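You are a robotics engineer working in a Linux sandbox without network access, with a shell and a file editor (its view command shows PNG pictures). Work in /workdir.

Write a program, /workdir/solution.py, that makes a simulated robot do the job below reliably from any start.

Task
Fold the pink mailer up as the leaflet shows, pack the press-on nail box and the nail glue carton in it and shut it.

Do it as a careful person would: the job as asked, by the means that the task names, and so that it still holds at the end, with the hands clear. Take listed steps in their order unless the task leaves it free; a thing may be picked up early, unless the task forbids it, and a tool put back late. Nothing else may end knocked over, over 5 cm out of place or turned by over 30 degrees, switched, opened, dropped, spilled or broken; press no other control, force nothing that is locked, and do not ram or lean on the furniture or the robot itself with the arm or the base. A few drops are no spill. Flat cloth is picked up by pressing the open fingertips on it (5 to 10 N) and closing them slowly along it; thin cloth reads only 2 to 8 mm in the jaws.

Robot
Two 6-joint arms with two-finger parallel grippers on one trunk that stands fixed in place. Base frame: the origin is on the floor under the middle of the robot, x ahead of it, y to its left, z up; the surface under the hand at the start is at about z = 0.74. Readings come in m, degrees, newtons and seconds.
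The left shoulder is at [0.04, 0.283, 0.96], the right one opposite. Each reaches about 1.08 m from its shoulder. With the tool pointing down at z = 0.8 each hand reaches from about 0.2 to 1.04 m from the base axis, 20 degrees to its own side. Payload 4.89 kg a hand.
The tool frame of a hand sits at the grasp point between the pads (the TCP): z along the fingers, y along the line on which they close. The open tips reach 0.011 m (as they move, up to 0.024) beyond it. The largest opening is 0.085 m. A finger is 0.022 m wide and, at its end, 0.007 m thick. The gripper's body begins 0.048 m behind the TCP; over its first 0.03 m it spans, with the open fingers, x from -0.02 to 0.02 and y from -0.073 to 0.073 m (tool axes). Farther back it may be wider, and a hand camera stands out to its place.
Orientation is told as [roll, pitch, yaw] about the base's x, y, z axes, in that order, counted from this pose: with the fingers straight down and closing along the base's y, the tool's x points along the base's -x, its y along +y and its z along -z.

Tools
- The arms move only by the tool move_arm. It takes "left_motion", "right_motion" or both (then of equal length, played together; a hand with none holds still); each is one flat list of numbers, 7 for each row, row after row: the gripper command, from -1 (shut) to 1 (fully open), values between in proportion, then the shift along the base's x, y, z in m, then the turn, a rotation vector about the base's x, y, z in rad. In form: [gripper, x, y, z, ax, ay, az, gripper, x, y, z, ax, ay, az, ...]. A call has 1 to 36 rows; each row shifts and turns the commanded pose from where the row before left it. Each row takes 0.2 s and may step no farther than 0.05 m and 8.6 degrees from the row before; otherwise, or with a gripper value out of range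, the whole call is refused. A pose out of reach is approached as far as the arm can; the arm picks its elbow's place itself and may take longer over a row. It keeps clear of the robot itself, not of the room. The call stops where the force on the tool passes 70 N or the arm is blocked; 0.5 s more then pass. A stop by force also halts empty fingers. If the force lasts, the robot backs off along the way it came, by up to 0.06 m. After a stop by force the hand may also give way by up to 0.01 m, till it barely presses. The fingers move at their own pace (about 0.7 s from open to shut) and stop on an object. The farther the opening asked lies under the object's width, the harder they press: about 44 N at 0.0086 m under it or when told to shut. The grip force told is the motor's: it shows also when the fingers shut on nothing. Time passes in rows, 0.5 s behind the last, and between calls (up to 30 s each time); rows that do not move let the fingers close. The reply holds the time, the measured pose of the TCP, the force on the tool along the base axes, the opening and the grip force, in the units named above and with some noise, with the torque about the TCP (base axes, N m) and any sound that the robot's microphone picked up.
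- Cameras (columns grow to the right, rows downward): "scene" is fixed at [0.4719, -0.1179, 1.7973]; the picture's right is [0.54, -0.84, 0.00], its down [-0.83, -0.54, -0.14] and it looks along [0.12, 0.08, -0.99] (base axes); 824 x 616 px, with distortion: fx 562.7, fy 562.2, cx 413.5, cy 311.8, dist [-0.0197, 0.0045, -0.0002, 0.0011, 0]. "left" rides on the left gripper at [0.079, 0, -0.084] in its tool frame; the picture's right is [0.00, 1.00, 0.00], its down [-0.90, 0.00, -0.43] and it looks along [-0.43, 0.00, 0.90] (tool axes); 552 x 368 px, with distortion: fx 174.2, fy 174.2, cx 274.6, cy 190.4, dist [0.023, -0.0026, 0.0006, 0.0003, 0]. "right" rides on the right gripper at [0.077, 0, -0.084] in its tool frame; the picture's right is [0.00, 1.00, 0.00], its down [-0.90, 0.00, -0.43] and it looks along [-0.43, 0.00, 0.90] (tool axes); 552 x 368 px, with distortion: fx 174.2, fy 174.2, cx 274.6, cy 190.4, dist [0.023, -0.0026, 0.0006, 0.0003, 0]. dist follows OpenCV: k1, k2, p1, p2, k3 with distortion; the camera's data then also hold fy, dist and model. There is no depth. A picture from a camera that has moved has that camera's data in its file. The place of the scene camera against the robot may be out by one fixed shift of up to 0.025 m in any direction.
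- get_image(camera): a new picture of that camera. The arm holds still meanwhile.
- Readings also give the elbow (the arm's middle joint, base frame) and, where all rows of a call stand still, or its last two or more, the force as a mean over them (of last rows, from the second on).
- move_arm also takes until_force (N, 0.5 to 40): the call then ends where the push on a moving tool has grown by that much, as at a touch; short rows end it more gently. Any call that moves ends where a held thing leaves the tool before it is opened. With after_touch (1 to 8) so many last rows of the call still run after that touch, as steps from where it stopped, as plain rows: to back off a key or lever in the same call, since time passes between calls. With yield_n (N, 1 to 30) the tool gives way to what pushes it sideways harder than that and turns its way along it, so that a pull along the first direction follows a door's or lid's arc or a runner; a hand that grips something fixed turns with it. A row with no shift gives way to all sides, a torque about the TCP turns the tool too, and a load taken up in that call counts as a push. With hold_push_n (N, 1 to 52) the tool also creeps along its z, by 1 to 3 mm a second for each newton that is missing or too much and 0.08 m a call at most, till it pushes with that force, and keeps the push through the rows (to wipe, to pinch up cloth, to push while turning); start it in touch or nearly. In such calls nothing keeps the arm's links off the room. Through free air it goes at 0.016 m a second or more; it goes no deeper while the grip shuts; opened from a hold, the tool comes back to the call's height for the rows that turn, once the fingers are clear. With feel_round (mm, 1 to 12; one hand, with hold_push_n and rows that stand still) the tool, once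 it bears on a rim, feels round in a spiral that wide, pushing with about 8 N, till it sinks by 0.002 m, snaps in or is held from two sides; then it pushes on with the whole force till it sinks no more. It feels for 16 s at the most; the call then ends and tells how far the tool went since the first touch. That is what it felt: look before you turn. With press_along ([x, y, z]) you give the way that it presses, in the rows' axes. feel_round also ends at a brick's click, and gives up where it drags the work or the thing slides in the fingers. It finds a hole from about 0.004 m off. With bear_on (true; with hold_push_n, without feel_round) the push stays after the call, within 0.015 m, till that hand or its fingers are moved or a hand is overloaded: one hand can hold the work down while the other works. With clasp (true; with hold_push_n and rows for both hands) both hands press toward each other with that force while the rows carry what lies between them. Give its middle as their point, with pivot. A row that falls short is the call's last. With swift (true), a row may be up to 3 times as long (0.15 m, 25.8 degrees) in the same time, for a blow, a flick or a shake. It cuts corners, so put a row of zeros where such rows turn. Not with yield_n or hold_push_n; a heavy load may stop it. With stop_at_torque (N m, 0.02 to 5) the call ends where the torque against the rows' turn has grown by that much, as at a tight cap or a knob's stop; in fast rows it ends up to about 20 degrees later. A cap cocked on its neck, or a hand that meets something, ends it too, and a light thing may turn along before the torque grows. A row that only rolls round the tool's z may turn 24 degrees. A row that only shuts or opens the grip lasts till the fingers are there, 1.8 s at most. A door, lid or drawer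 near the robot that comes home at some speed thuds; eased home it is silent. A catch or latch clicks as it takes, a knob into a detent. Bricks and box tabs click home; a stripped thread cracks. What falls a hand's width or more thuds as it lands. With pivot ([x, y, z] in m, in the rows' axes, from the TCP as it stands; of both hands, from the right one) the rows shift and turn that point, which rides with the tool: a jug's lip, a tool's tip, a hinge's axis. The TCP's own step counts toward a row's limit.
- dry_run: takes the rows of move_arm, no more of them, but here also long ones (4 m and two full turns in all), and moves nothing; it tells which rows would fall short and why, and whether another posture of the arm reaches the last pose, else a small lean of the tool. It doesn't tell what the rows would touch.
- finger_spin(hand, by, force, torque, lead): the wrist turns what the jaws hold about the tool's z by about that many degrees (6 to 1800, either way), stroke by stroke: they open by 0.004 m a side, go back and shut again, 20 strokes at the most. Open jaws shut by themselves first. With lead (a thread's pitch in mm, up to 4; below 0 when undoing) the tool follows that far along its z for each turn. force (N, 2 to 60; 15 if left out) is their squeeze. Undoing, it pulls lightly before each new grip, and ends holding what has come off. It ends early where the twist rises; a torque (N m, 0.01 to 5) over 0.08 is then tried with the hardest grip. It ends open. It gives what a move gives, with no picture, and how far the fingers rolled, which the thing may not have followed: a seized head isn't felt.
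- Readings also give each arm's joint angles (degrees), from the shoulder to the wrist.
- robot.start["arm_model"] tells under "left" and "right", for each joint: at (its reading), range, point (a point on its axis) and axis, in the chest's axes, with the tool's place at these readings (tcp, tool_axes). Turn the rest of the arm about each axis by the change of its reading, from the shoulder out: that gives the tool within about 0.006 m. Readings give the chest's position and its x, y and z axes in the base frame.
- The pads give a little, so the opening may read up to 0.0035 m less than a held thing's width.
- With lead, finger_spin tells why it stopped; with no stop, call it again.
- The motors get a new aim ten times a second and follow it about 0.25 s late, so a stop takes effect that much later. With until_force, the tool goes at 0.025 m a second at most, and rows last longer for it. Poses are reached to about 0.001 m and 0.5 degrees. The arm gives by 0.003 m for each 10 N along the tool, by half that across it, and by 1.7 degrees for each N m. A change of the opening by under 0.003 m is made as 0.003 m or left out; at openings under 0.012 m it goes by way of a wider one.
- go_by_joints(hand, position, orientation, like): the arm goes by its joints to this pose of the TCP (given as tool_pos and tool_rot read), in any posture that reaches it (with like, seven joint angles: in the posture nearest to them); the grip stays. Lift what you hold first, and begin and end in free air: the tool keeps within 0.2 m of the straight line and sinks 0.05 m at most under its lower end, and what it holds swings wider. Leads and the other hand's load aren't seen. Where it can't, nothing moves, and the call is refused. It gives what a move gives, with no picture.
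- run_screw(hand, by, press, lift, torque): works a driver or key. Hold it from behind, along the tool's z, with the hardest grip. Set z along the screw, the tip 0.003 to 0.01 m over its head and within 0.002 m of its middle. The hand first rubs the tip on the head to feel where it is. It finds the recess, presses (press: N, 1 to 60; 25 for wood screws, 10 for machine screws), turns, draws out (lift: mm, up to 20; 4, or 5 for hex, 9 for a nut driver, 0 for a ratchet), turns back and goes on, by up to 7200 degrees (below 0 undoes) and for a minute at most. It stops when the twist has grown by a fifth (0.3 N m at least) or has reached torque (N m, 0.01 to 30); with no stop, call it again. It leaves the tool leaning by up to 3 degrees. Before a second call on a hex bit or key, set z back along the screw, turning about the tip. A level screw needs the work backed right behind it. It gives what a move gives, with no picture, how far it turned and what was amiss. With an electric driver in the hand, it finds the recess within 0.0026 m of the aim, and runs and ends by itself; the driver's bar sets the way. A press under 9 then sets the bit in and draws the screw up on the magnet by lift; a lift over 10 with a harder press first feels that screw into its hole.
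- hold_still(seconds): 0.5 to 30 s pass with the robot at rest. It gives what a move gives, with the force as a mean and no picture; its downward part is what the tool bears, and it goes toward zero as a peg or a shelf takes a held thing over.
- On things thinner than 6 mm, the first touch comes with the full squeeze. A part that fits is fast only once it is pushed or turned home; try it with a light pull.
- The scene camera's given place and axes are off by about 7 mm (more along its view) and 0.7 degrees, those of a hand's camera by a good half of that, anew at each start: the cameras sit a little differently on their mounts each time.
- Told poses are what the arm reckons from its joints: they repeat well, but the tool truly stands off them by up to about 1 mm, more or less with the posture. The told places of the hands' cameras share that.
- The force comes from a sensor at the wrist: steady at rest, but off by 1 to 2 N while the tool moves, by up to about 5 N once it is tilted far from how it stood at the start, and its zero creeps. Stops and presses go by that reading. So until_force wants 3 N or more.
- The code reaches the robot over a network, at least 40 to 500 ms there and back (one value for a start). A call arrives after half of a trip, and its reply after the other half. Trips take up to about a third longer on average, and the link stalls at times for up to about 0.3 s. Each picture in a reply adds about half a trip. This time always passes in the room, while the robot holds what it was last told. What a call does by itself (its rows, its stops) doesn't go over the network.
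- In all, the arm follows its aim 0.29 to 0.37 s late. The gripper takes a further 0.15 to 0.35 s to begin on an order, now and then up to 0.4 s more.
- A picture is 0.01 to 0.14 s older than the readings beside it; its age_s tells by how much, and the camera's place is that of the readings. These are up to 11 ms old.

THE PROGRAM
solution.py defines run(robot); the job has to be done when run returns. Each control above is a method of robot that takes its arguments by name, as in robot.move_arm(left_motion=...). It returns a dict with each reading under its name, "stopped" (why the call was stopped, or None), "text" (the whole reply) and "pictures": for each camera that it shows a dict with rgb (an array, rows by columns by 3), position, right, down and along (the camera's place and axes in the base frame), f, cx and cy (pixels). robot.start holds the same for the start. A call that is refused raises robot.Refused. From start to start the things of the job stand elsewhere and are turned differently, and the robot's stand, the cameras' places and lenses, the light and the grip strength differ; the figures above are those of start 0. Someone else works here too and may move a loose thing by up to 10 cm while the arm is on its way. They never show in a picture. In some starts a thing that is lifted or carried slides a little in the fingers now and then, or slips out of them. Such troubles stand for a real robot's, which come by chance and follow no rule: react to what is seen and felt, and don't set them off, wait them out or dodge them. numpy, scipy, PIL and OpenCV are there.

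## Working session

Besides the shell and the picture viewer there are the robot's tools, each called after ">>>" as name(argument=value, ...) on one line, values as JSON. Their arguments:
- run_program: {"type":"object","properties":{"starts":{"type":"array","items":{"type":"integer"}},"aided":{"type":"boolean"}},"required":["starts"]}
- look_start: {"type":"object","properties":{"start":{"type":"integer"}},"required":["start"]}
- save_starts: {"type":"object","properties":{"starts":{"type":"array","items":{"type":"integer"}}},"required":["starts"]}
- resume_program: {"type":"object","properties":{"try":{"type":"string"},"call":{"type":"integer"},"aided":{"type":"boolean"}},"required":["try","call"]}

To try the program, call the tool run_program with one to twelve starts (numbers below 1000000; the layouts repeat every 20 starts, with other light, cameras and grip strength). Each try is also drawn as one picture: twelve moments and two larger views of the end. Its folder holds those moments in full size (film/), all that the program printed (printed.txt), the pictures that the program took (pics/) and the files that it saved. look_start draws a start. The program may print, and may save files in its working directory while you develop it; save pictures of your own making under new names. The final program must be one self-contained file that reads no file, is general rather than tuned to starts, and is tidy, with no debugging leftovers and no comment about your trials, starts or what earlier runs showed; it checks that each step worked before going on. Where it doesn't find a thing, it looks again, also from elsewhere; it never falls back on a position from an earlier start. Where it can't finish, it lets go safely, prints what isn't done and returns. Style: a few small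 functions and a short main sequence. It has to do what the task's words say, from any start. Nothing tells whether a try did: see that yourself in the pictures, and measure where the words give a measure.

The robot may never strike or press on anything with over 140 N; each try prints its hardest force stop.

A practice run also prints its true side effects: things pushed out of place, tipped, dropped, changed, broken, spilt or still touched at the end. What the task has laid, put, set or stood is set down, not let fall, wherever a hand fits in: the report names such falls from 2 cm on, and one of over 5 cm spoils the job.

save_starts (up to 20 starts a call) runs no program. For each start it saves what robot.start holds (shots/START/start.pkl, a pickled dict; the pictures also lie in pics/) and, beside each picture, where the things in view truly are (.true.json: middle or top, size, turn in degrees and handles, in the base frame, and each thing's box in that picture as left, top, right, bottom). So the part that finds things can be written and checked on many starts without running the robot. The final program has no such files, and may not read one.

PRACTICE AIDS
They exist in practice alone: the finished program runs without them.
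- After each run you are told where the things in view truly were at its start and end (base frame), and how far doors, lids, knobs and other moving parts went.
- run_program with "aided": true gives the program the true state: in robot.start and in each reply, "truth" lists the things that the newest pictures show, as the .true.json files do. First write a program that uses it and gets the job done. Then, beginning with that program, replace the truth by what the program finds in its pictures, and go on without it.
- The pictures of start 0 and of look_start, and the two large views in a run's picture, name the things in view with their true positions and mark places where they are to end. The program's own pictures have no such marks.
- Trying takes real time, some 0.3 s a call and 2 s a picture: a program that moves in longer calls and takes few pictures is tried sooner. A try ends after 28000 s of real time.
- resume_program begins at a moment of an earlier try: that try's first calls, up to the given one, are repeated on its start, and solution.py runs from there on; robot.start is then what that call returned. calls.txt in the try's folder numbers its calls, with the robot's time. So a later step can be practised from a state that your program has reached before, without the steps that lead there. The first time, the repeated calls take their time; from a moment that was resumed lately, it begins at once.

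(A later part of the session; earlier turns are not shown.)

View /workdir/view/s.png

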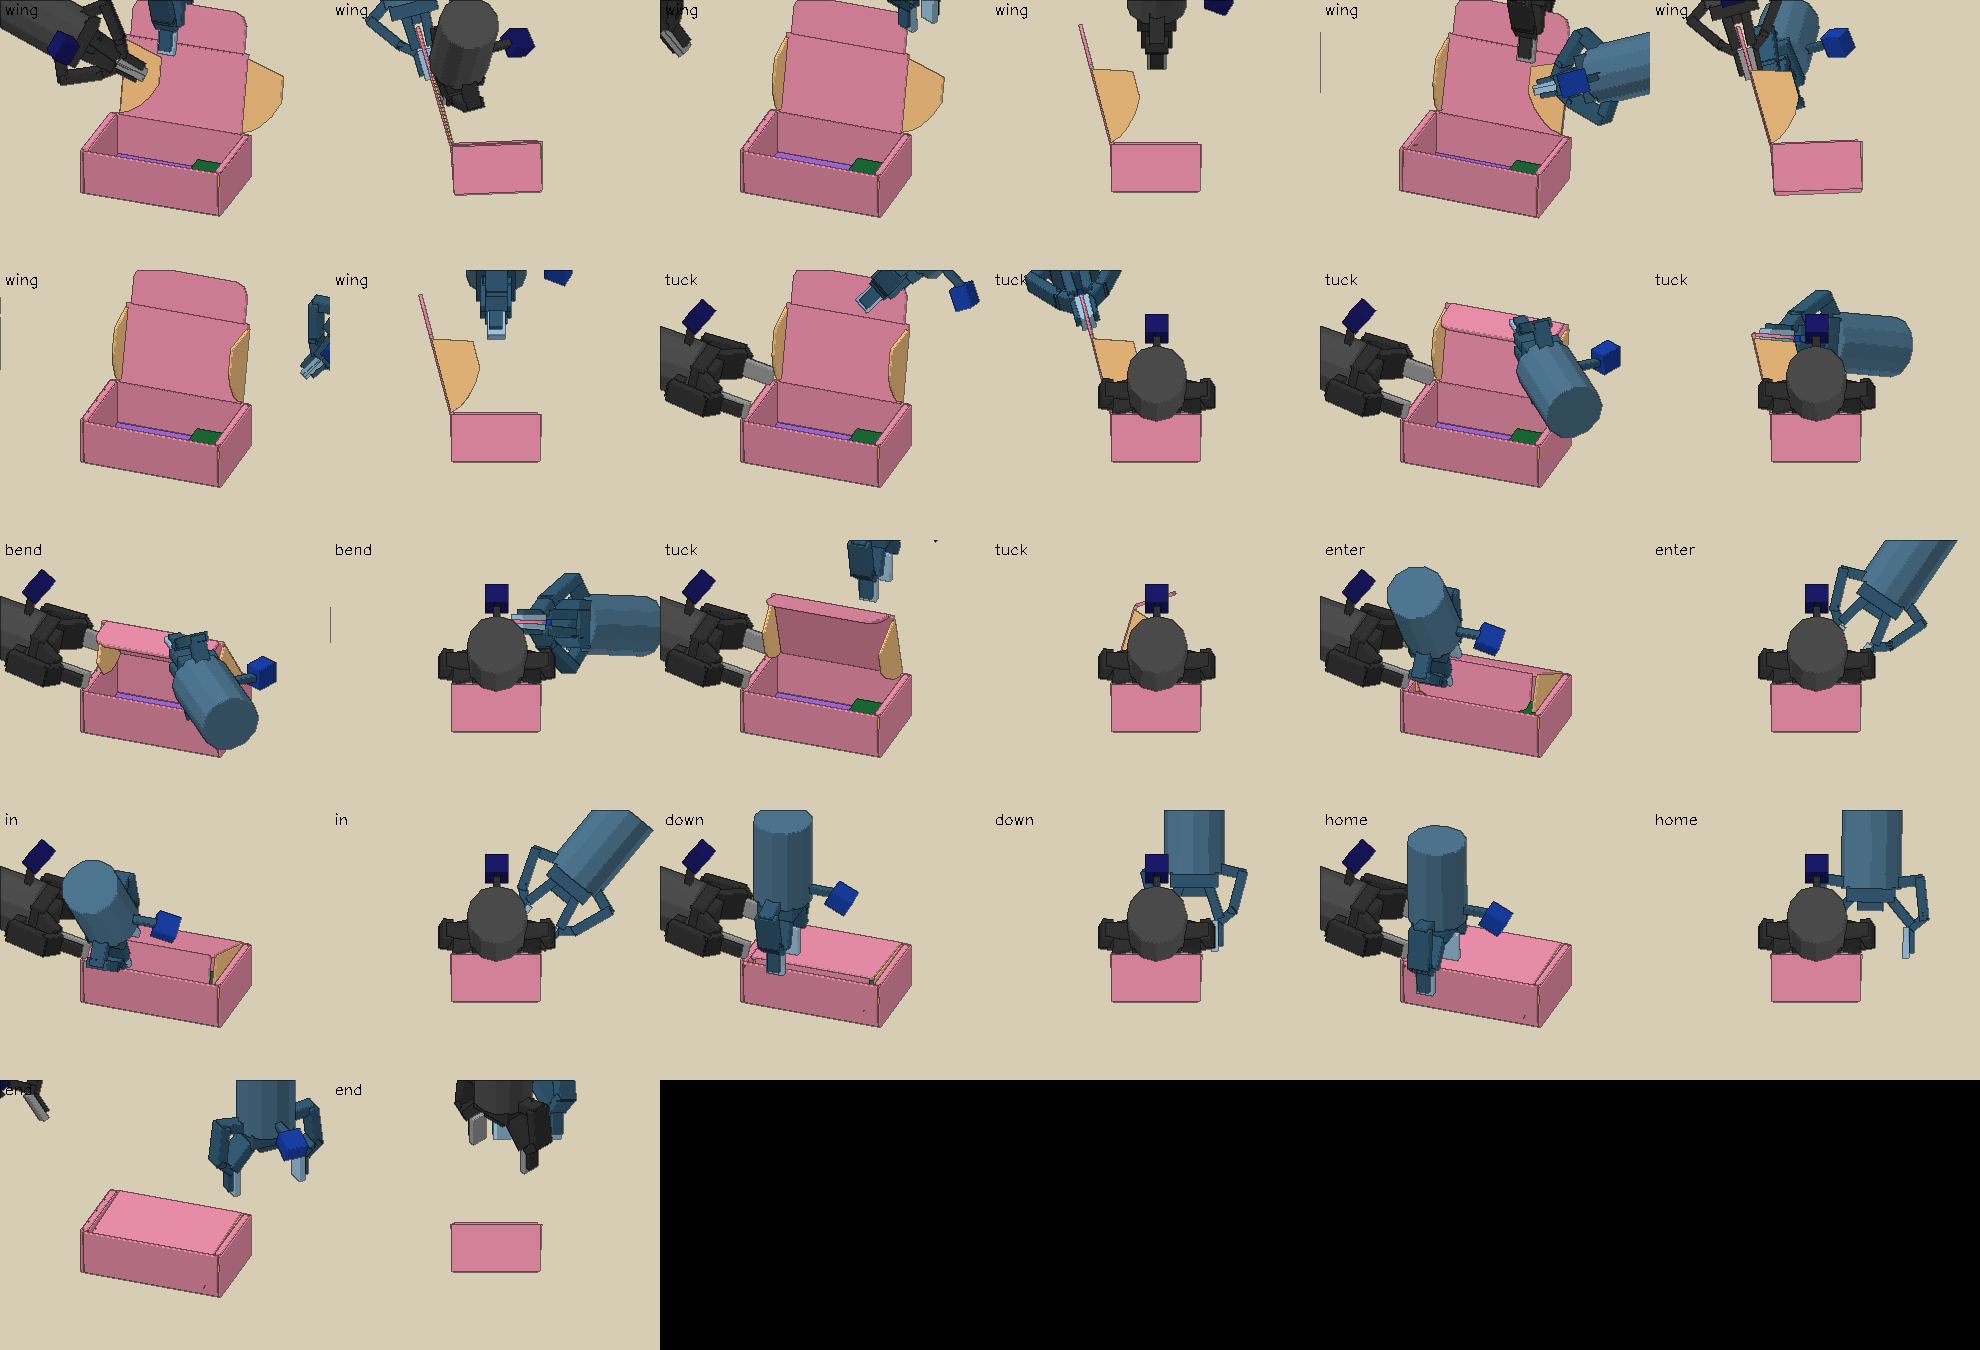

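```bash
cd /workdir; ls dev runs | head -100
```

```text
dev:
core.py
e1.py
e2.py
e3.py
e4.py
e5.py
e6.py
from.py
lay.py
lib.py
loc.py
loc0.py
m1.py
m2.py
prof.py
sheet.py
sim.py
steps.py
steps_old1.py
t1.py
t2.py
t3.py
vis.py

runs:
002_start9
003_start9
004_start9
005_start9
006_start9
007_start9
008_start9
009_start9
010_start3
010_start9
011_start3
011_start9
012_start2
012_start9
013_start2
013_start9
014_start9
015_start2
015_start9
016_start2
016_start9
017_start2
017_start9
018_start2
018_start9
019_start2
020_start2
021_start2
021_start5
021_start7
021_start9
022_start2
022_start5
022_start7
022_start9
023_start2
023_start4
023_start5
023_start9
024_start17
024_start4
024_start5
024_start7
024_start9
025_start7
026_start7
```

```bash
cd /workdir/dev; cat core.py; echo ------; cat m1.py
```

```text
import re
import numpy as np, cv2
from scipy.spatial.transform import Rotation as Rot

HANDS = {1: 'left', -1: 'right'}
DOWN = np.diag([-1., 1., -1.])


def sin(a): return np.sin(np.radians(a))
def cos(a): return np.cos(np.radians(a))
def turn(axes, *angles): return Rot.from_euler(axes, angles if len(axes) > 1 else angles[0], degrees=True).as_matrix()


def pose(u, w, z, out=0, back=0, spin=0, gap=0, x=0, y=0, swing=0):
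    """A hand's pose on the mailer, by the middle of its fingertips or a point (x, y) beside it."""
    R = turn('z', -swing) @ turn('zxy', spin, -out, back) @ DOWN
    reach = np.sqrt(57.5**2-(gap/2-5.7)**2)-33.2
    return np.array([u, w, z])-R @ [x, y, reach], R, gap


class Arms:
    def __init__(self, robot):
        self.robot, self.reading = robot, robot.start
        self.aim = {s: (*self.measured(s), 85.) for s in HANDS}
        self.origin, self.axes = np.zeros(3), np.eye(3)
        self.level = {s: 0. for s in HANDS}
        self.T = {}; self.said = {}; self.snd = ''; self.note(robot.start)

    def note(self, rep):
        for t in rep.get('truth', []) or []: self.T[t['name'].replace('pink mailer ', '')] = t

    def get(self, side, name): return np.array(self.reading[f'{HANDS[side]}_{name}'])

    def measured(self, side): return self.get(side, 'tool_pos')*1000, turn('xyz', *self.get(side, 'tool_rot')) @ DOWN

    def force(self, side): return self.axes.T @ self.get(side, 'wrist_force')*[1, side, 1]

    def settle(self, side):
        self.aim[side] = (*self.measured(side), self.aim[side][2])

    def place(self, side, p):
        M = np.diag([1, side, 1])
        return self.origin+self.axes @ M @ p[0]+[0, 0, self.level[side]], self.axes @ M @ p[1] @ M, p[2]

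    def back(self, side):
        M = np.diag([1, side, 1]); p, R, gap = self.aim[side]
        return M @ self.axes.T @ (p-self.origin-[0, 0, self.level[side]]), M @ self.axes.T @ R @ M, gap

    def go(self, paths, step=45., **options):
        """Moves each named hand through its list of poses, in which w counts toward that hand's side."""
        goals = {s: [] for s in paths}
        for i in range(max(map(len, paths.values()))):
            legs = {}
            for s, path in paths.items():
                (p0, R0, _), (p, R, gap) = (goals[s] or [self.aim[s]])[-1], self.place(s, path[min(i, len(path)-1)])
                legs[s] = p0, R0, p-p0, Rot.from_matrix(R @ R0.T), gap
            n = int(max(max(np.linalg.norm(d)/step, r.magnitude()/0.148) for _, _, d, r, _ in legs.values())-1e-6)+1
            for s, (p0, R0, d, r, gap) in legs.items():
                goals[s] += [(p0+d*k/n, (r**(k/n)).as_matrix() @ R0, gap) for k in range(1, n+1)]
        while goals[s]:
            rows, before, done = {}, dict(self.aim), 36
            for s in goals:
                way = [self.aim[s]]+goals[s][:36]
                rows[HANDS[s]+'_motion'] = [float(x) for (p0, R0, _), (p, R, gap) in zip(way, way[1:]) for x in (gap/42.5-1, *(p-p0)/1000, *Rot.from_matrix(R @ R0.T).as_rotvec())]
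                self.aim[s] = way[-1]
            self.reading = self.robot.move_arm(**rows, **options)
            self.snd += ''.join(f' {k.upper()}' for k in ('click', 'thud', 'crack') if k in self.reading['text'])
            if self.reading['stopped']:
                print('STOP', self.reading['stopped'][:70])
                for s in HANDS:
                    self.settle(s)
                if 'left the tool' not in self.reading['stopped'] or options:
                    return False
                done = int(re.search(r'row (\d+)', self.reading['stopped'])[1])-1
                left = len(next(iter(goals.values())))
                goals = {s: goals.get(s, [before[s]]*left) for s in HANDS}
                n = 2+int(max(max(np.linalg.norm(goals[s][done][0]-self.aim[s][0])/step, Rot.from_matrix(goals[s][done][1] @ self.aim[s][1].T).magnitude()/0.148) for s in HANDS))
                for s in HANDS:
                    (p0, R0, _), (p, R, gap) = self.aim[s], goals[s][done]
                    goals[s][done:done+1] = [(p0+(p-p0)*k/n, (Rot.from_matrix(R @ R0.T)**(k/n)).as_matrix() @ R0, gap) for k in range(1, n+1)]
            goals = {s: way[done:] for s, way in goals.items()}
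        return True

    # ---- development helpers
    def truth_frame(self):
        m = self.T['pink mailer']; self.origin = np.array([m['centre'][0]*1000, m['centre'][1]*1000, 740.]); self.axes = turn('z', m['yaw']+90)

    def report(self, tag, cam='all', views=None, **kw):
        if type(self.robot).__name__ == 'Sim': self.robot.shot(tag, **({'views': views} if views else {}), **kw)
        if cam:
            for t in self.T.values(): t['old'] = 1
            for c in (('scene', 'left', 'right') if cam == 'all' else (cam,)): self.note(self.robot.get_image(camera=c))
        m = self.T['pink mailer']; d = self.axes.T @ (np.array(m['centre'])*1000-self.origin)
        short = lambda n: ''.join(w[0] for w in n.split()).upper()
        snd = self.snd; self.snd = ''
        print(f"{tag} t{self.reading['time']}", snd, *[f"{self.get(s,'wrist_force').round(0).astype(int).tolist()}o{self.get(s,'opening')*1000:.0f}".replace(' ','') for s in HANDS],
              f"{d[0]:.0f},{d[1]:.0f} y{m['yaw']+90:.0f}{' tilt%d' % m['tilt'] if m['tilt'] else ''}|", *([f"{short(n)}{t['now']:.0f}{'?'*t.get('old', 0)}" for n, t in self.T.items() if abs(t.get('now', 0)-self.said.get(n, 0)) > 2 and not self.said.update({n: t['now']})] if cam else []))
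------


def run(robot):
    a = Arms(robot); a.truth_frame(); a.pinned = {}
    def look(tag, side, **kw): a.report(tag, HANDS[side], **kw); a.truth_frame()
    c = lambda n: np.array(a.T[n]['centre'])*1000
    h = -1 if a.axes[1, 0] > 0 else 1
    raise_front(a, h); look('F', h)
    take_front(a, h, 58)
    carry(a, h, 58, (min(a.origin[0]-10, 500), (c('press-on nail box')[1]+c('nail glue carton')[1])/2)); look('carry', h)
    raise_back(a, -h); look('B', h)
    if a.origin[0] < 450:
        take_front(a, h, 58); carry(a, h, 58, (460, a.origin[1])); leave_front(a, h, 52); look('carry', -h)
    bend_front(a, -h); look('F2', h)
    for h in (h, -h):
        take_front(a, h, 70); a.go({h: [on_front(80)]})
        for e in (-1, 1): fold_ear(a, -h, e, a.T['back wall']['now'] if e > 0 else 80)
        look('ears', -h)
        if a.T[HANDS[h]+' front ear']['now'] < 20:
            leave_front(a, h, 70); a.go({h: [pose(-70, 150, 130, out=20, spin=-45), pose(-90, 200, 110, out=45)], -h: [pose(-70, 140, 150, spin=-45, gap=40)]})
    raise_side(a, -h, 80, 190); leave_front(a, h, 70); look('side', -h)
    if type(robot).__name__ == 'Sim': robot.save('/tmp/side.pkl')
    rolls(a, h, look)


def rolls(a, h, look):
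    hold_ears(a, h); roll_side(a, -h); unpin(a, h); look('free', -h)
    if a.T[HANDS[-h]+' outer wall']['now'] < 80: return
    h = -h
    a.go({-h: [raised(a.back(-h), 60), pose(-30, 215, 140, out=25)]})
    take_front(a, h, 89); raise_side(a, -h, 89, 95); look('side', -h)
    roll_side(a, -h); look('free', -h)
    if a.T[HANDS[-h]+' outer wall']['now'] < 80: return
    lean_lid(a, -h); leave_front(a, h, 89)
    a.go({s: [pose(-40, 200, 150, gap=80)] for s in HANDS}); a.report('tray'); a.truth_frame()
    if type(a.robot).__name__ == 'Sim': a.robot.save('/tmp/tray.pkl')
    finish(a, look)


def finish(a, look):
    t = a.T['nail glue carton']; pack(a, -1, np.array(t['centre'])*1000, t['yaw'], 40, (2, 47), 0, -12, 4); look('glue', -1)
    t = a.T['press-on nail box']; pack(a, 1, np.array(t['centre'])*1000, t['yaw'], 54, (-2, 23), -90, 0, 12); look('nail', 1)
    print([(a.axes.T @ (np.array(a.T[n]['centre'])*1000-a.origin)).round().tolist()+[a.T[n]['yaw']] for n in ('nail glue carton', 'press-on nail box')])
    if type(a.robot).__name__ == 'Sim': a.robot.save('/tmp/packed.pkl')
    shut(a, look)


def shut(a, look):
    lid = lambda: a.T['lid']['now']+a.T['back wall']['now']-90
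    for h in (-1, 1):
        fold_wing(a, -h, lid()); look('wing', -h)
    hold_wall(a, 1); fold_tuck(a, -1, lid()); look('tuck', -1)
    shut_lid(a, -1); leave_wall(a, 1); a.report('end')
```

```bash
cd /workdir/dev; cat steps.py
```

```text
def beside(point, normal, clear=0, **lean):
    """Pose of the shut fingers when their tip touches the card at this point of its middle plane."""
    half = abs(np.array(normal) @ pose(0, 0, 0, **lean)[1][:, :2]) @ [11, 7]
    return pose(*np.add(point, np.multiply(normal, 1.5+clear+half)), **lean)


def raised(p, height, along=0):
    return p[0]+[0, 0, height]-along*p[1][:, 2], p[1], p[2]


def on_floor(u, w, **lean):
    return beside((u, w, 1.5), (0, 0, 1), **lean)


def pin(a, side, p, force=32):
    """Comes down at this pose and presses with about this force."""
    a.go({side: [raised(p, 12, 15)]+[raised(p, 3)]*3})
    free, depth = a.force(side)[2], 0
    for _ in range(4):
        missing = force-(a.force(side)[2]-free)
        if missing < 4:
            break
        depth += 0.3*missing
        a.go({side: [raised(p, -depth)]*2}, step=3)
    print('pin', _, round(depth, 1), round(a.force(side)[2]-free))
    a.pinned[side] = p


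def unpin(a, side):
    p = a.pinned.pop(side)
    a.go({side: [raised(p, 3), raised(p, 15), raised(p, 25, 15)]})


def raise_front(a, side, w=24):
    def edge(angle, depth):
        r = 58.5-depth
        return pose(-54-r*cos(angle)-1.5*sin(angle), w, r*sin(angle), x=-11)
    def behind(angle, r=57):
        lean = min(25, angle/4)
        under = 12*np.array([sin(lean), -cos(lean)] if angle < 90-lean else [cos(angle), -sin(angle)])
        u, z = under+[-54-r*cos(angle)-1.5*sin(angle), 1.5+r*sin(angle)-1.5*cos(angle)]
        return pose(u, w, max(z, 2), back=-lean, x=-11)
    p = on_floor(3, -w, back=30, gap=85)
    a.go({-side: [raised(p, 70, 30)], side: [pose(-130, w+40, 90)]}); pin(a, -side, p, 40)
    for attempt in range(6):
        a.go({side: [raised(edge(0, -9), 25)]+[raised(edge(0, -9), 4)]*4})
        a.settle(side)
        free, depth = a.force(side), 0
        a.go({side: [raised(edge(0, -9), z) for z in (2, 0, -1.5, -2.5, -2.5, -2.5, -2.5)]})
        a.level[side] += 0.38*(a.force(side)-free)[2]-2.7
        a.go({side: [edge(0, -9)]})
        log = []
        for _ in range(5):
            depth += np.clip((15+(a.force(side)-free)[0])/2, 2, 5)
            a.go({side: [edge(0, depth)]*3}, step=6)
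            log += [round(depth, 1), (a.force(side)-free).round().astype(int).tolist()]
            if (free-a.force(side))[0] > 13:
                break
        for t in (2, 4, 7, 11, 16, 22):
            a.go({side: [edge(t, depth)]*3})
            log += [round((a.force(side)-free)[0])]
            if (free-a.force(side))[0] < 3:
                break
        else:
            a.go({side: [edge(t, depth) for t in (26, 31, 37, 44, 51, 58, 58)]})
        log += [(a.force(side)-free).round().astype(int).tolist()]
        a.go({side: [edge(40, depth), edge(26, depth), edge(26, -12), edge(10, -12), pose(-118, w, 3, x=-11)]
                    + [behind(t) for t in (12, 18, 25, 33, 42, 52, 63, 75, 88, 100, 106, 106)]})
        loaded = a.force(side)
        a.go({side: [behind(80), behind(55, 60)]+[behind(35, 75)]*3})
        print('lift', round(a.level[side], 1), *[str(x).replace(' ', '') for x in log], (loaded-a.force(side)).round(1))
        if np.linalg.norm(loaded-a.force(side)) > 2.5:
            unpin(a, -side)
            a.go({-side: [raised(p, 80, 30), pose(0, 200, 170)]})
            return
    raise SystemExit


def on_front(angle, r=25, gap=0, roll=0, pivot=190):
    """Pose in which the jaws hold the front wall at this angle; roll tips the blank about this hand's side."""
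    p, R, gap = pose(-54-r*cos(angle), 14, 1.5+r*sin(angle), back=angle-90, spin=-90, gap=gap)
    tip, pivot = turn('x', -roll), np.array([0, pivot, 0])
    return pivot+tip @ (p-pivot)-[0, 300*(1-cos(roll)), 0], tip @ R, gap


def take_front(a, side, angle):
    a.go({side: [on_front(angle, r, 46) for r in (110, 68, 25, 25)]+[on_front(angle, gap=g) for g in (28, 10, 0, 0, 0, 0, 0)]})


def leave_front(a, side, angle):
    a.go({side: [on_front(angle)]+[on_front(angle, gap=30)]*4+[on_front(angle, 95, 30)]})


def carry(a, side, angle, to):
    a.go({side: [raised(on_front(angle), 2)]})
    a.origin, a.axes = np.array([*to, a.origin[2]]), np.eye(3)
    a.go({side: [raised(on_front(angle), 2), on_front(angle)]}, step=20)


def raise_back(a, side, top=134):
    def hook(angle, r=196, w=76, depth=22, out=62, back=0, swing=0):
        return raised(beside((54+r*cos(angle), w, 1.5+r*sin(angle)), (sin(angle), 0, -cos(angle)), out=out, back=back, spin=90, swing=swing), 0, -depth)
    def low(away, z=12):
        return pose(247+away/4, 54+away, z, out=62, spin=90, swing=15)
    a.go({-side: [on_front(58, roll=7), on_front(58, roll=14)], side: [pose(170, 220, 110, out=30, spin=45), low(60, 50)]})
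    a.go({side: [low(40), low(0), low(0)]})
    a.report('tip', HANDS[side])
    a.go({-side: [on_front(51+r/2, roll=r) for r in (10, 6, 3, 0)]})
    leave_front(a, -side, 51)
    p = on_floor(-22, 14, back=-40, gap=85)
    a.go({-side: [pose(-75, 14, 95, back=-32, gap=85), raised(p, 12, 60)]}); pin(a, -side, p)
    a.report('pin', HANDS[side])
    a.go({side: [hook(t, swing=max(0, 25-t)) for t in (12, 16, 21, 27, 34, 42)]+[hook(50, 198, out=55), hook(58, 201, 76, 22, 47, 2), hook(67, 206, 75, 21, 38, 5), hook(76, 212, 69, 19, 28, 8), hook(85, 215, 58, 18, 18, 11)]
                + [hook(94, 216, 50, 16, 10, 14)]+[hook(t, 201, 48, 0, 10, 14) for t in (104, 112, 120, 127, top, top, top)]})
    a.report('Btop', HANDS[side])
    a.go({side: [hook(t, 203, 48, 0, 10, 14) for t in (122, 108, 96, 85, 75, 65)]+[hook(55, 215, 48, 0, 10, 14), pose(170, 170, 240, spin=45)]})
    unpin(a, -side)
    a.go({-side: [raised(p, 12, 70)], side: [pose(0, 230, 170, out=20)]})


def bend_front(a, side, top=133, w=25):
    def at(angle, r=45):
        return beside((-54-r*cos(angle), w, 1.5+r*sin(angle)), (-sin(angle), 0, -cos(angle)), back=-36)
    p = on_floor(28, 25, back=5, gap=85)
    a.go({side: [pose(-140, 170, 110, back=-20)], -side: [pose(-15, 15, 80, back=-15, gap=85), raised(p, 40)]}); pin(a, -side, p)
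    a.go({side: [pose(-130, w, 40, back=-36)]+[at(t) for t in (35, 47, 60, 75, 90, 105, 120, 130)]+[at(top)]*3})
    a.report('Ftop', None)
    a.go({side: [at(110, 47), at(80, 50), at(50, 55), pose(-120, 100, 70, back=-20), pose(-90, 200, 110, out=30)]}, step=30)
    unpin(a, -side)
    a.go({-side: [pose(-10, 20, 90, gap=85)]})


def fold_ear(a, side, end, wall, last=166):
    def at(angle, s=35, r=13, clear=0):
        inward = np.array([-end*sin(wall), 0, cos(wall)])
        hinge = np.array([end*(54+r*cos(wall)), 90, 1.5+r*sin(wall)])
        return beside(hinge+s*(sin(angle)*inward+[0, cos(angle), 0]), -cos(angle)*inward+[0, sin(angle), 0], clear, out=45, back=-14*np.clip(angle/90, 0, 1)*(end > 0))
    u = end*(84+22*cos(wall))
    a.go({side: [pose(u, 175, 60, out=45), pose(u, 127, 15, out=45)]+[at(t) for t in range(0, last, 20)]+[at(last)]*2
                + [at(140), at(115), at(90, clear=8), pose(0, 160, 70, out=45)]}, step=30)


def raise_side(a, side, wall, pivot):
    def under(angle, r=104):
        return beside((-15, 93+r*cos(angle), 1.5+r*sin(angle)), (0, sin(angle), -cos(angle)), max(0, 40-angle)/3, out=50)
    low = pose(-15, 200, 10, out=50)
    a.go({-side: [on_front(wall, roll=3600/(pivot+210), pivot=pivot)], side: [pose(-15, 245, 50, out=50)]})
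    a.go({side: [pose(-15, 232, 10, out=50), low, low]})
    a.go({-side: [on_front(wall, roll=4, pivot=pivot), on_front(wall)]})
    a.go({side: [under(t) for t in (18, 26, 36, 48, 60, 72, 84, 90, 90, 70, 50, 32)]+[pose(-15, 235, 60, out=45), pose(-15, 225, 120, out=35)]})


def hold_ears(a, side, start=57):
    def at(wall, dz=0):
        u, z = 54+45.3*cos(wall)-41*sin(wall), 3+45.3*sin(wall)+41*cos(wall)
        return pose(0, 94, z+dz, spin=-90, gap=min(85, 2*u-7+(90-wall)/8))
    a.go({side: [at(start, 60), at(start, 8)]+[at(t, -2) for t in range(start, 91, 3)]+[at(90, -5), at(90, -7), at(90, -7), at(90, -7)]})
    a.pinned[side] = at(90)


def inner_wall(outer, fold, along):
    """Point on the inner wall's face, and the face's normal, as (w, z)."""
    way = lambda angle: np.array([cos(angle), sin(angle)])
    return [93.2, 1.5]+59.2*way(outer)+6.7*way(outer+fold/2)+along*way(outer+fold)+1.5*way(outer+fold-90), way(outer+fold-90)


def roll_side(a, side):
    def push(outer, fold, clear=0):
        point, normal = inner_wall(outer, fold, 44)
        return beside((0, *point), (0, *normal), clear-1.5, out=np.interp(fold, (30, 100), (50, 20)))
    def lead(outer, fold, clear=0):
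        point, normal = inner_wall(outer, fold, 44)
        return pose(0, *point+clear*normal, out=46, gap=74, y=-37)
    def pinch(fold, extra=0, dz=0):
        inside, outside = inner_wall(90, fold, 50-fold/15)[0], np.array([94.7, 22])
        (w, z), (dw, dh) = (inside+outside)/2, outside-inside
        return pose(0, w, z+dz, out=np.degrees(np.arctan2(-dh, dw)), gap=np.hypot(dw, dh)+extra)
    def rock(out, gap=0, z=22):
        wide = a.get(side, 'opening')*1000
        return pose(0, 94.7-wide/2, z, out=out, gap=wide)[:2]+(gap,)
    a.go({side: [pose(0, 235, 110, out=45), push(25, 0, 15)]+[push(t, 0) for t in (35, 50, 65, 80)]+[push(90, f) for f in (0, 15, 30, 45, 60, 75, 90, 102, 112, 112)]}, step=20)
    a.go({side: [push(85, 90), push(70, 70), push(55, 58), push(42, 45, 15)]+[lead(42, 45, 35)]*4}, step=25)
    a.go({side: [lead(*p) for p in ((46, 55), (55, 61), (65, 68), (75, 76), (83, 83))]+[pinch(90, 2)]*2}, step=15)
    a.go({side: [pinch(f, 1) for f in (98, 105, 113, 120, 128, 135, 143, 150, 150)]+[pose(0, 84.5, 22, gap=21)]*2})
    a.go({side: [rock(0)]*3}); a.snd = ''; log = []
    for out, gap in ((8, 0), (0, 13), (0, 0), (-8, 0), (8, 0), (12, 0), (0, 0), (-8, 0))*2:
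        a.go({side: [rock(out, gap)]*3}); log += [f"{out}:{a.get(side, 'opening')*1000:.0f}"]
        if 'CLICK' in a.snd or type(a.robot).__name__ == 'Sim': break
    print('rock', *log)
    a.go({side: [rock(0)]*2+[rock(0, 30)]*4+[rock(0, 30, 95)]})


def on_lid(lid, r, w, front=0):
    """Point r from the lid's hinge and this far before its middle plane; the lid's angle counts from upright."""
    return np.array([55-r*sin(lid)-front*cos(lid), w, 60.5+r*cos(lid)-front*sin(lid)])


def lean_lid(a, side, most=-40):
    def at(lid, clear=0):
        return beside(on_lid(lid, 88, 55), (-cos(lid), 0, -sin(lid)), clear, out=8)
    a.go({side: [pose(-5, 90, 150, out=8), at(0, 22)]+[at(t) for t in (-10, -20, -30, most, most, -20)]+[at(-5, 10), pose(-5, 110, 170, out=8)]}, step=25)


def pack(a, side, centre, yaw, width, to, spin, out, drop):
    u, v, _ = a.axes.T @ (centre-a.origin)
    turned = (side*(yaw-np.degrees(np.arctan2(a.axes[1, 0], a.axes[0, 0])))+90) % 180-90
    def at(z, gap):
        return pose(u, side*v, z, spin=turned, gap=width)[:2]+(gap,)
    def inside(z, gap, shift=0):
        return pose(to[0]-shift, to[1], 12+drop+z, spin=spin, out=out, gap=width)[:2]+(gap,)
    a.go({side: [at(120, 80), at(40, 80), at(9, 80), at(9, 80)]+[at(9, width-4)]*6})
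    print('grip', a.get(side, 'opening'), a.get(side, 'grasp_force'))
    a.go({side: [at(30, width-4), at(110, width-4), pose(-15, 190, 115, spin=spin, gap=width-4), inside(85, width-4, 8), inside(50, width-4)]})
    a.go({side: [inside(20, width-4)]+[inside(0, width-4)]*2}, step=8)
    a.report('low', None)
    a.go({side: [inside(0, width+7)]*4+[inside(30, width+7), inside(100, width+7, 10), pose(-15, 200, 150, spin=spin/2, gap=width+7)]}, step=25)


def hold_wall(a, side):
    p = beside((-1, 88.7, 61.2), (0, 0, 1), out=78, spin=90, gap=85)
    a.go({side: [pose(-10, 200, 150, out=35, spin=45, gap=85), raised(p, 25, 40)]})
    pin(a, side, p, 25)


def leave_wall(a, side):
    p = a.pinned[side]
    unpin(a, side)
    a.go({side: [raised(p, 25, 40), pose(-10, 200, 150, out=35, spin=45, gap=85)]})


def fold_wing(a, side, lid, over=3):
    def grip(gap, r=91):
        return pose(*on_lid(lid, r, -25), back=-lid, spin=-90, gap=gap)
    def at(angle, s=36, clear=0):
        front = np.array([-cos(lid), 0, -sin(lid)])
        return beside(on_lid(lid, 60, 82+s*cos(angle), s*sin(angle)), -cos(angle)*front+[0, sin(angle), 0], clear, out=62, back=-lid, swing=np.interp(angle, (0, 120), (6, -16)))
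    ready = pose(40, 215, 150, out=50)
    a.go({-side: [pose(20, 120, 250, spin=-60, gap=50), grip(50, 185)], side: [ready]})
    a.go({-side: [grip(50, 120)]+[grip(g) for g in (40, 20, 0, 0, 0, 0, 0)], side: [ready]*2+[raised(at(0, clear=12), 0, 40)]*6})
    a.go({side: [at(0, clear=12)]+[at(t) for t in range(0, 180, 15)]+[at(177, 38, -over)]*3}, step=25)
    a.report('wing', HANDS[side])
    a.go({side: [at(160), at(135), at(110), at(90, clear=10), pose(0, 190, 160, out=40)]}, step=30)
    a.go({-side: [grip(30)]*4+[grip(30, 185), pose(20, 120, 250, spin=-60, gap=30)]})


def fold_tuck(a, side, lid, most=110, bend=40):
    def at(lid, tuck, s=16, gap=0):
        return pose(*on_lid(lid, 104.6+s*cos(tuck), 20, s*sin(tuck)), out=40, back=-lid-tuck, spin=-90, gap=gap)
    a.go({side: [pose(20, 170, 250, out=30, spin=-45, gap=60), raised(at(lid, 0, gap=60), 0, 70), at(lid, 0, gap=60)]+[at(lid, 0, gap=g) for g in (40, 20, 0, 0, 0, 0, 0)]})
    a.report('tuck', HANDS[side])
    a.go({side: [at(lid, t) for t in (*range(8, most, 8), most, most)]})
    a.report('tuck', HANDS[side])
    a.go({side: [at(lid+k*(bend-lid), most+k*(52-most)) for k in (*np.linspace(0, 1, 13), 1)]})
    a.report('bend', HANDS[side])
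    rest = 0.55*(bend-7.5)
    a.go({side: [at((bend+rest)/2, 54)]+[at(rest, 56, gap=g) for g in (0, 26, 26, 26, 26)]+[raised(at(rest, 56, gap=26), 0, 60), pose(-60, 90, 250, spin=-90, gap=50)]})


def shut_lid(a, side, w=-40):
    def corner(lid, tuck, s=31, clear=0):
        rear = on_lid(lid, 80, w, -1.5)
        front = on_lid(lid, 104.6+s*cos(tuck)+1.5*sin(tuck), w, s*sin(tuck)-1.5*cos(tuck))
        du, _, dz = rear-front
        return raised(pose(*(rear+front)/2, back=-np.degrees(np.arctan2(dz, du)), spin=-90, gap=np.hypot(du, dz)), 0, clear)
    def top(lid, r, gap, lean=0):
        return pose(*on_lid(lid, r, w, -1.5), back=-lean, spin=-90, gap=gap, y=gap/2)
    a.go({side: [pose(0, 0, 245, spin=-90, back=15, gap=50), corner(18, 56, clear=35), corner(18, 56, clear=8)]})
    a.go({side: [corner(*t) for t in ((18, 56), (24, 63), (30, 71), (36, 80), (42, 89), (48, 98), (53, 106), (57, 110), (61, 110))]}, step=12)
    a.report('enter', HANDS[side])
    a.go({side: [corner(65, 109), corner(69, 106), corner(69, 106)]}, step=12)
    a.report('in', HANDS[side])
    a.go({side: [top(71, 80, 48, 8), top(74, 80, 48), top(82, 80, 48), top(88, 80, 48), top(88, 80, 48)]}, step=12)
    a.report('down', HANDS[side])
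    a.go({side: [top(88, 82, g) for g in (58, 68, 78, 85, 85, 85)]+[top(t, 82, 85) for t in (90, 92, 94, 96, 96)]}, step=12)
    a.report('home', HANDS[side])
    a.go({side: [top(88, 82, 85), raised(top(88, 82, 85), 60), pose(-40, 150, 170, gap=85, spin=-45)]})
```

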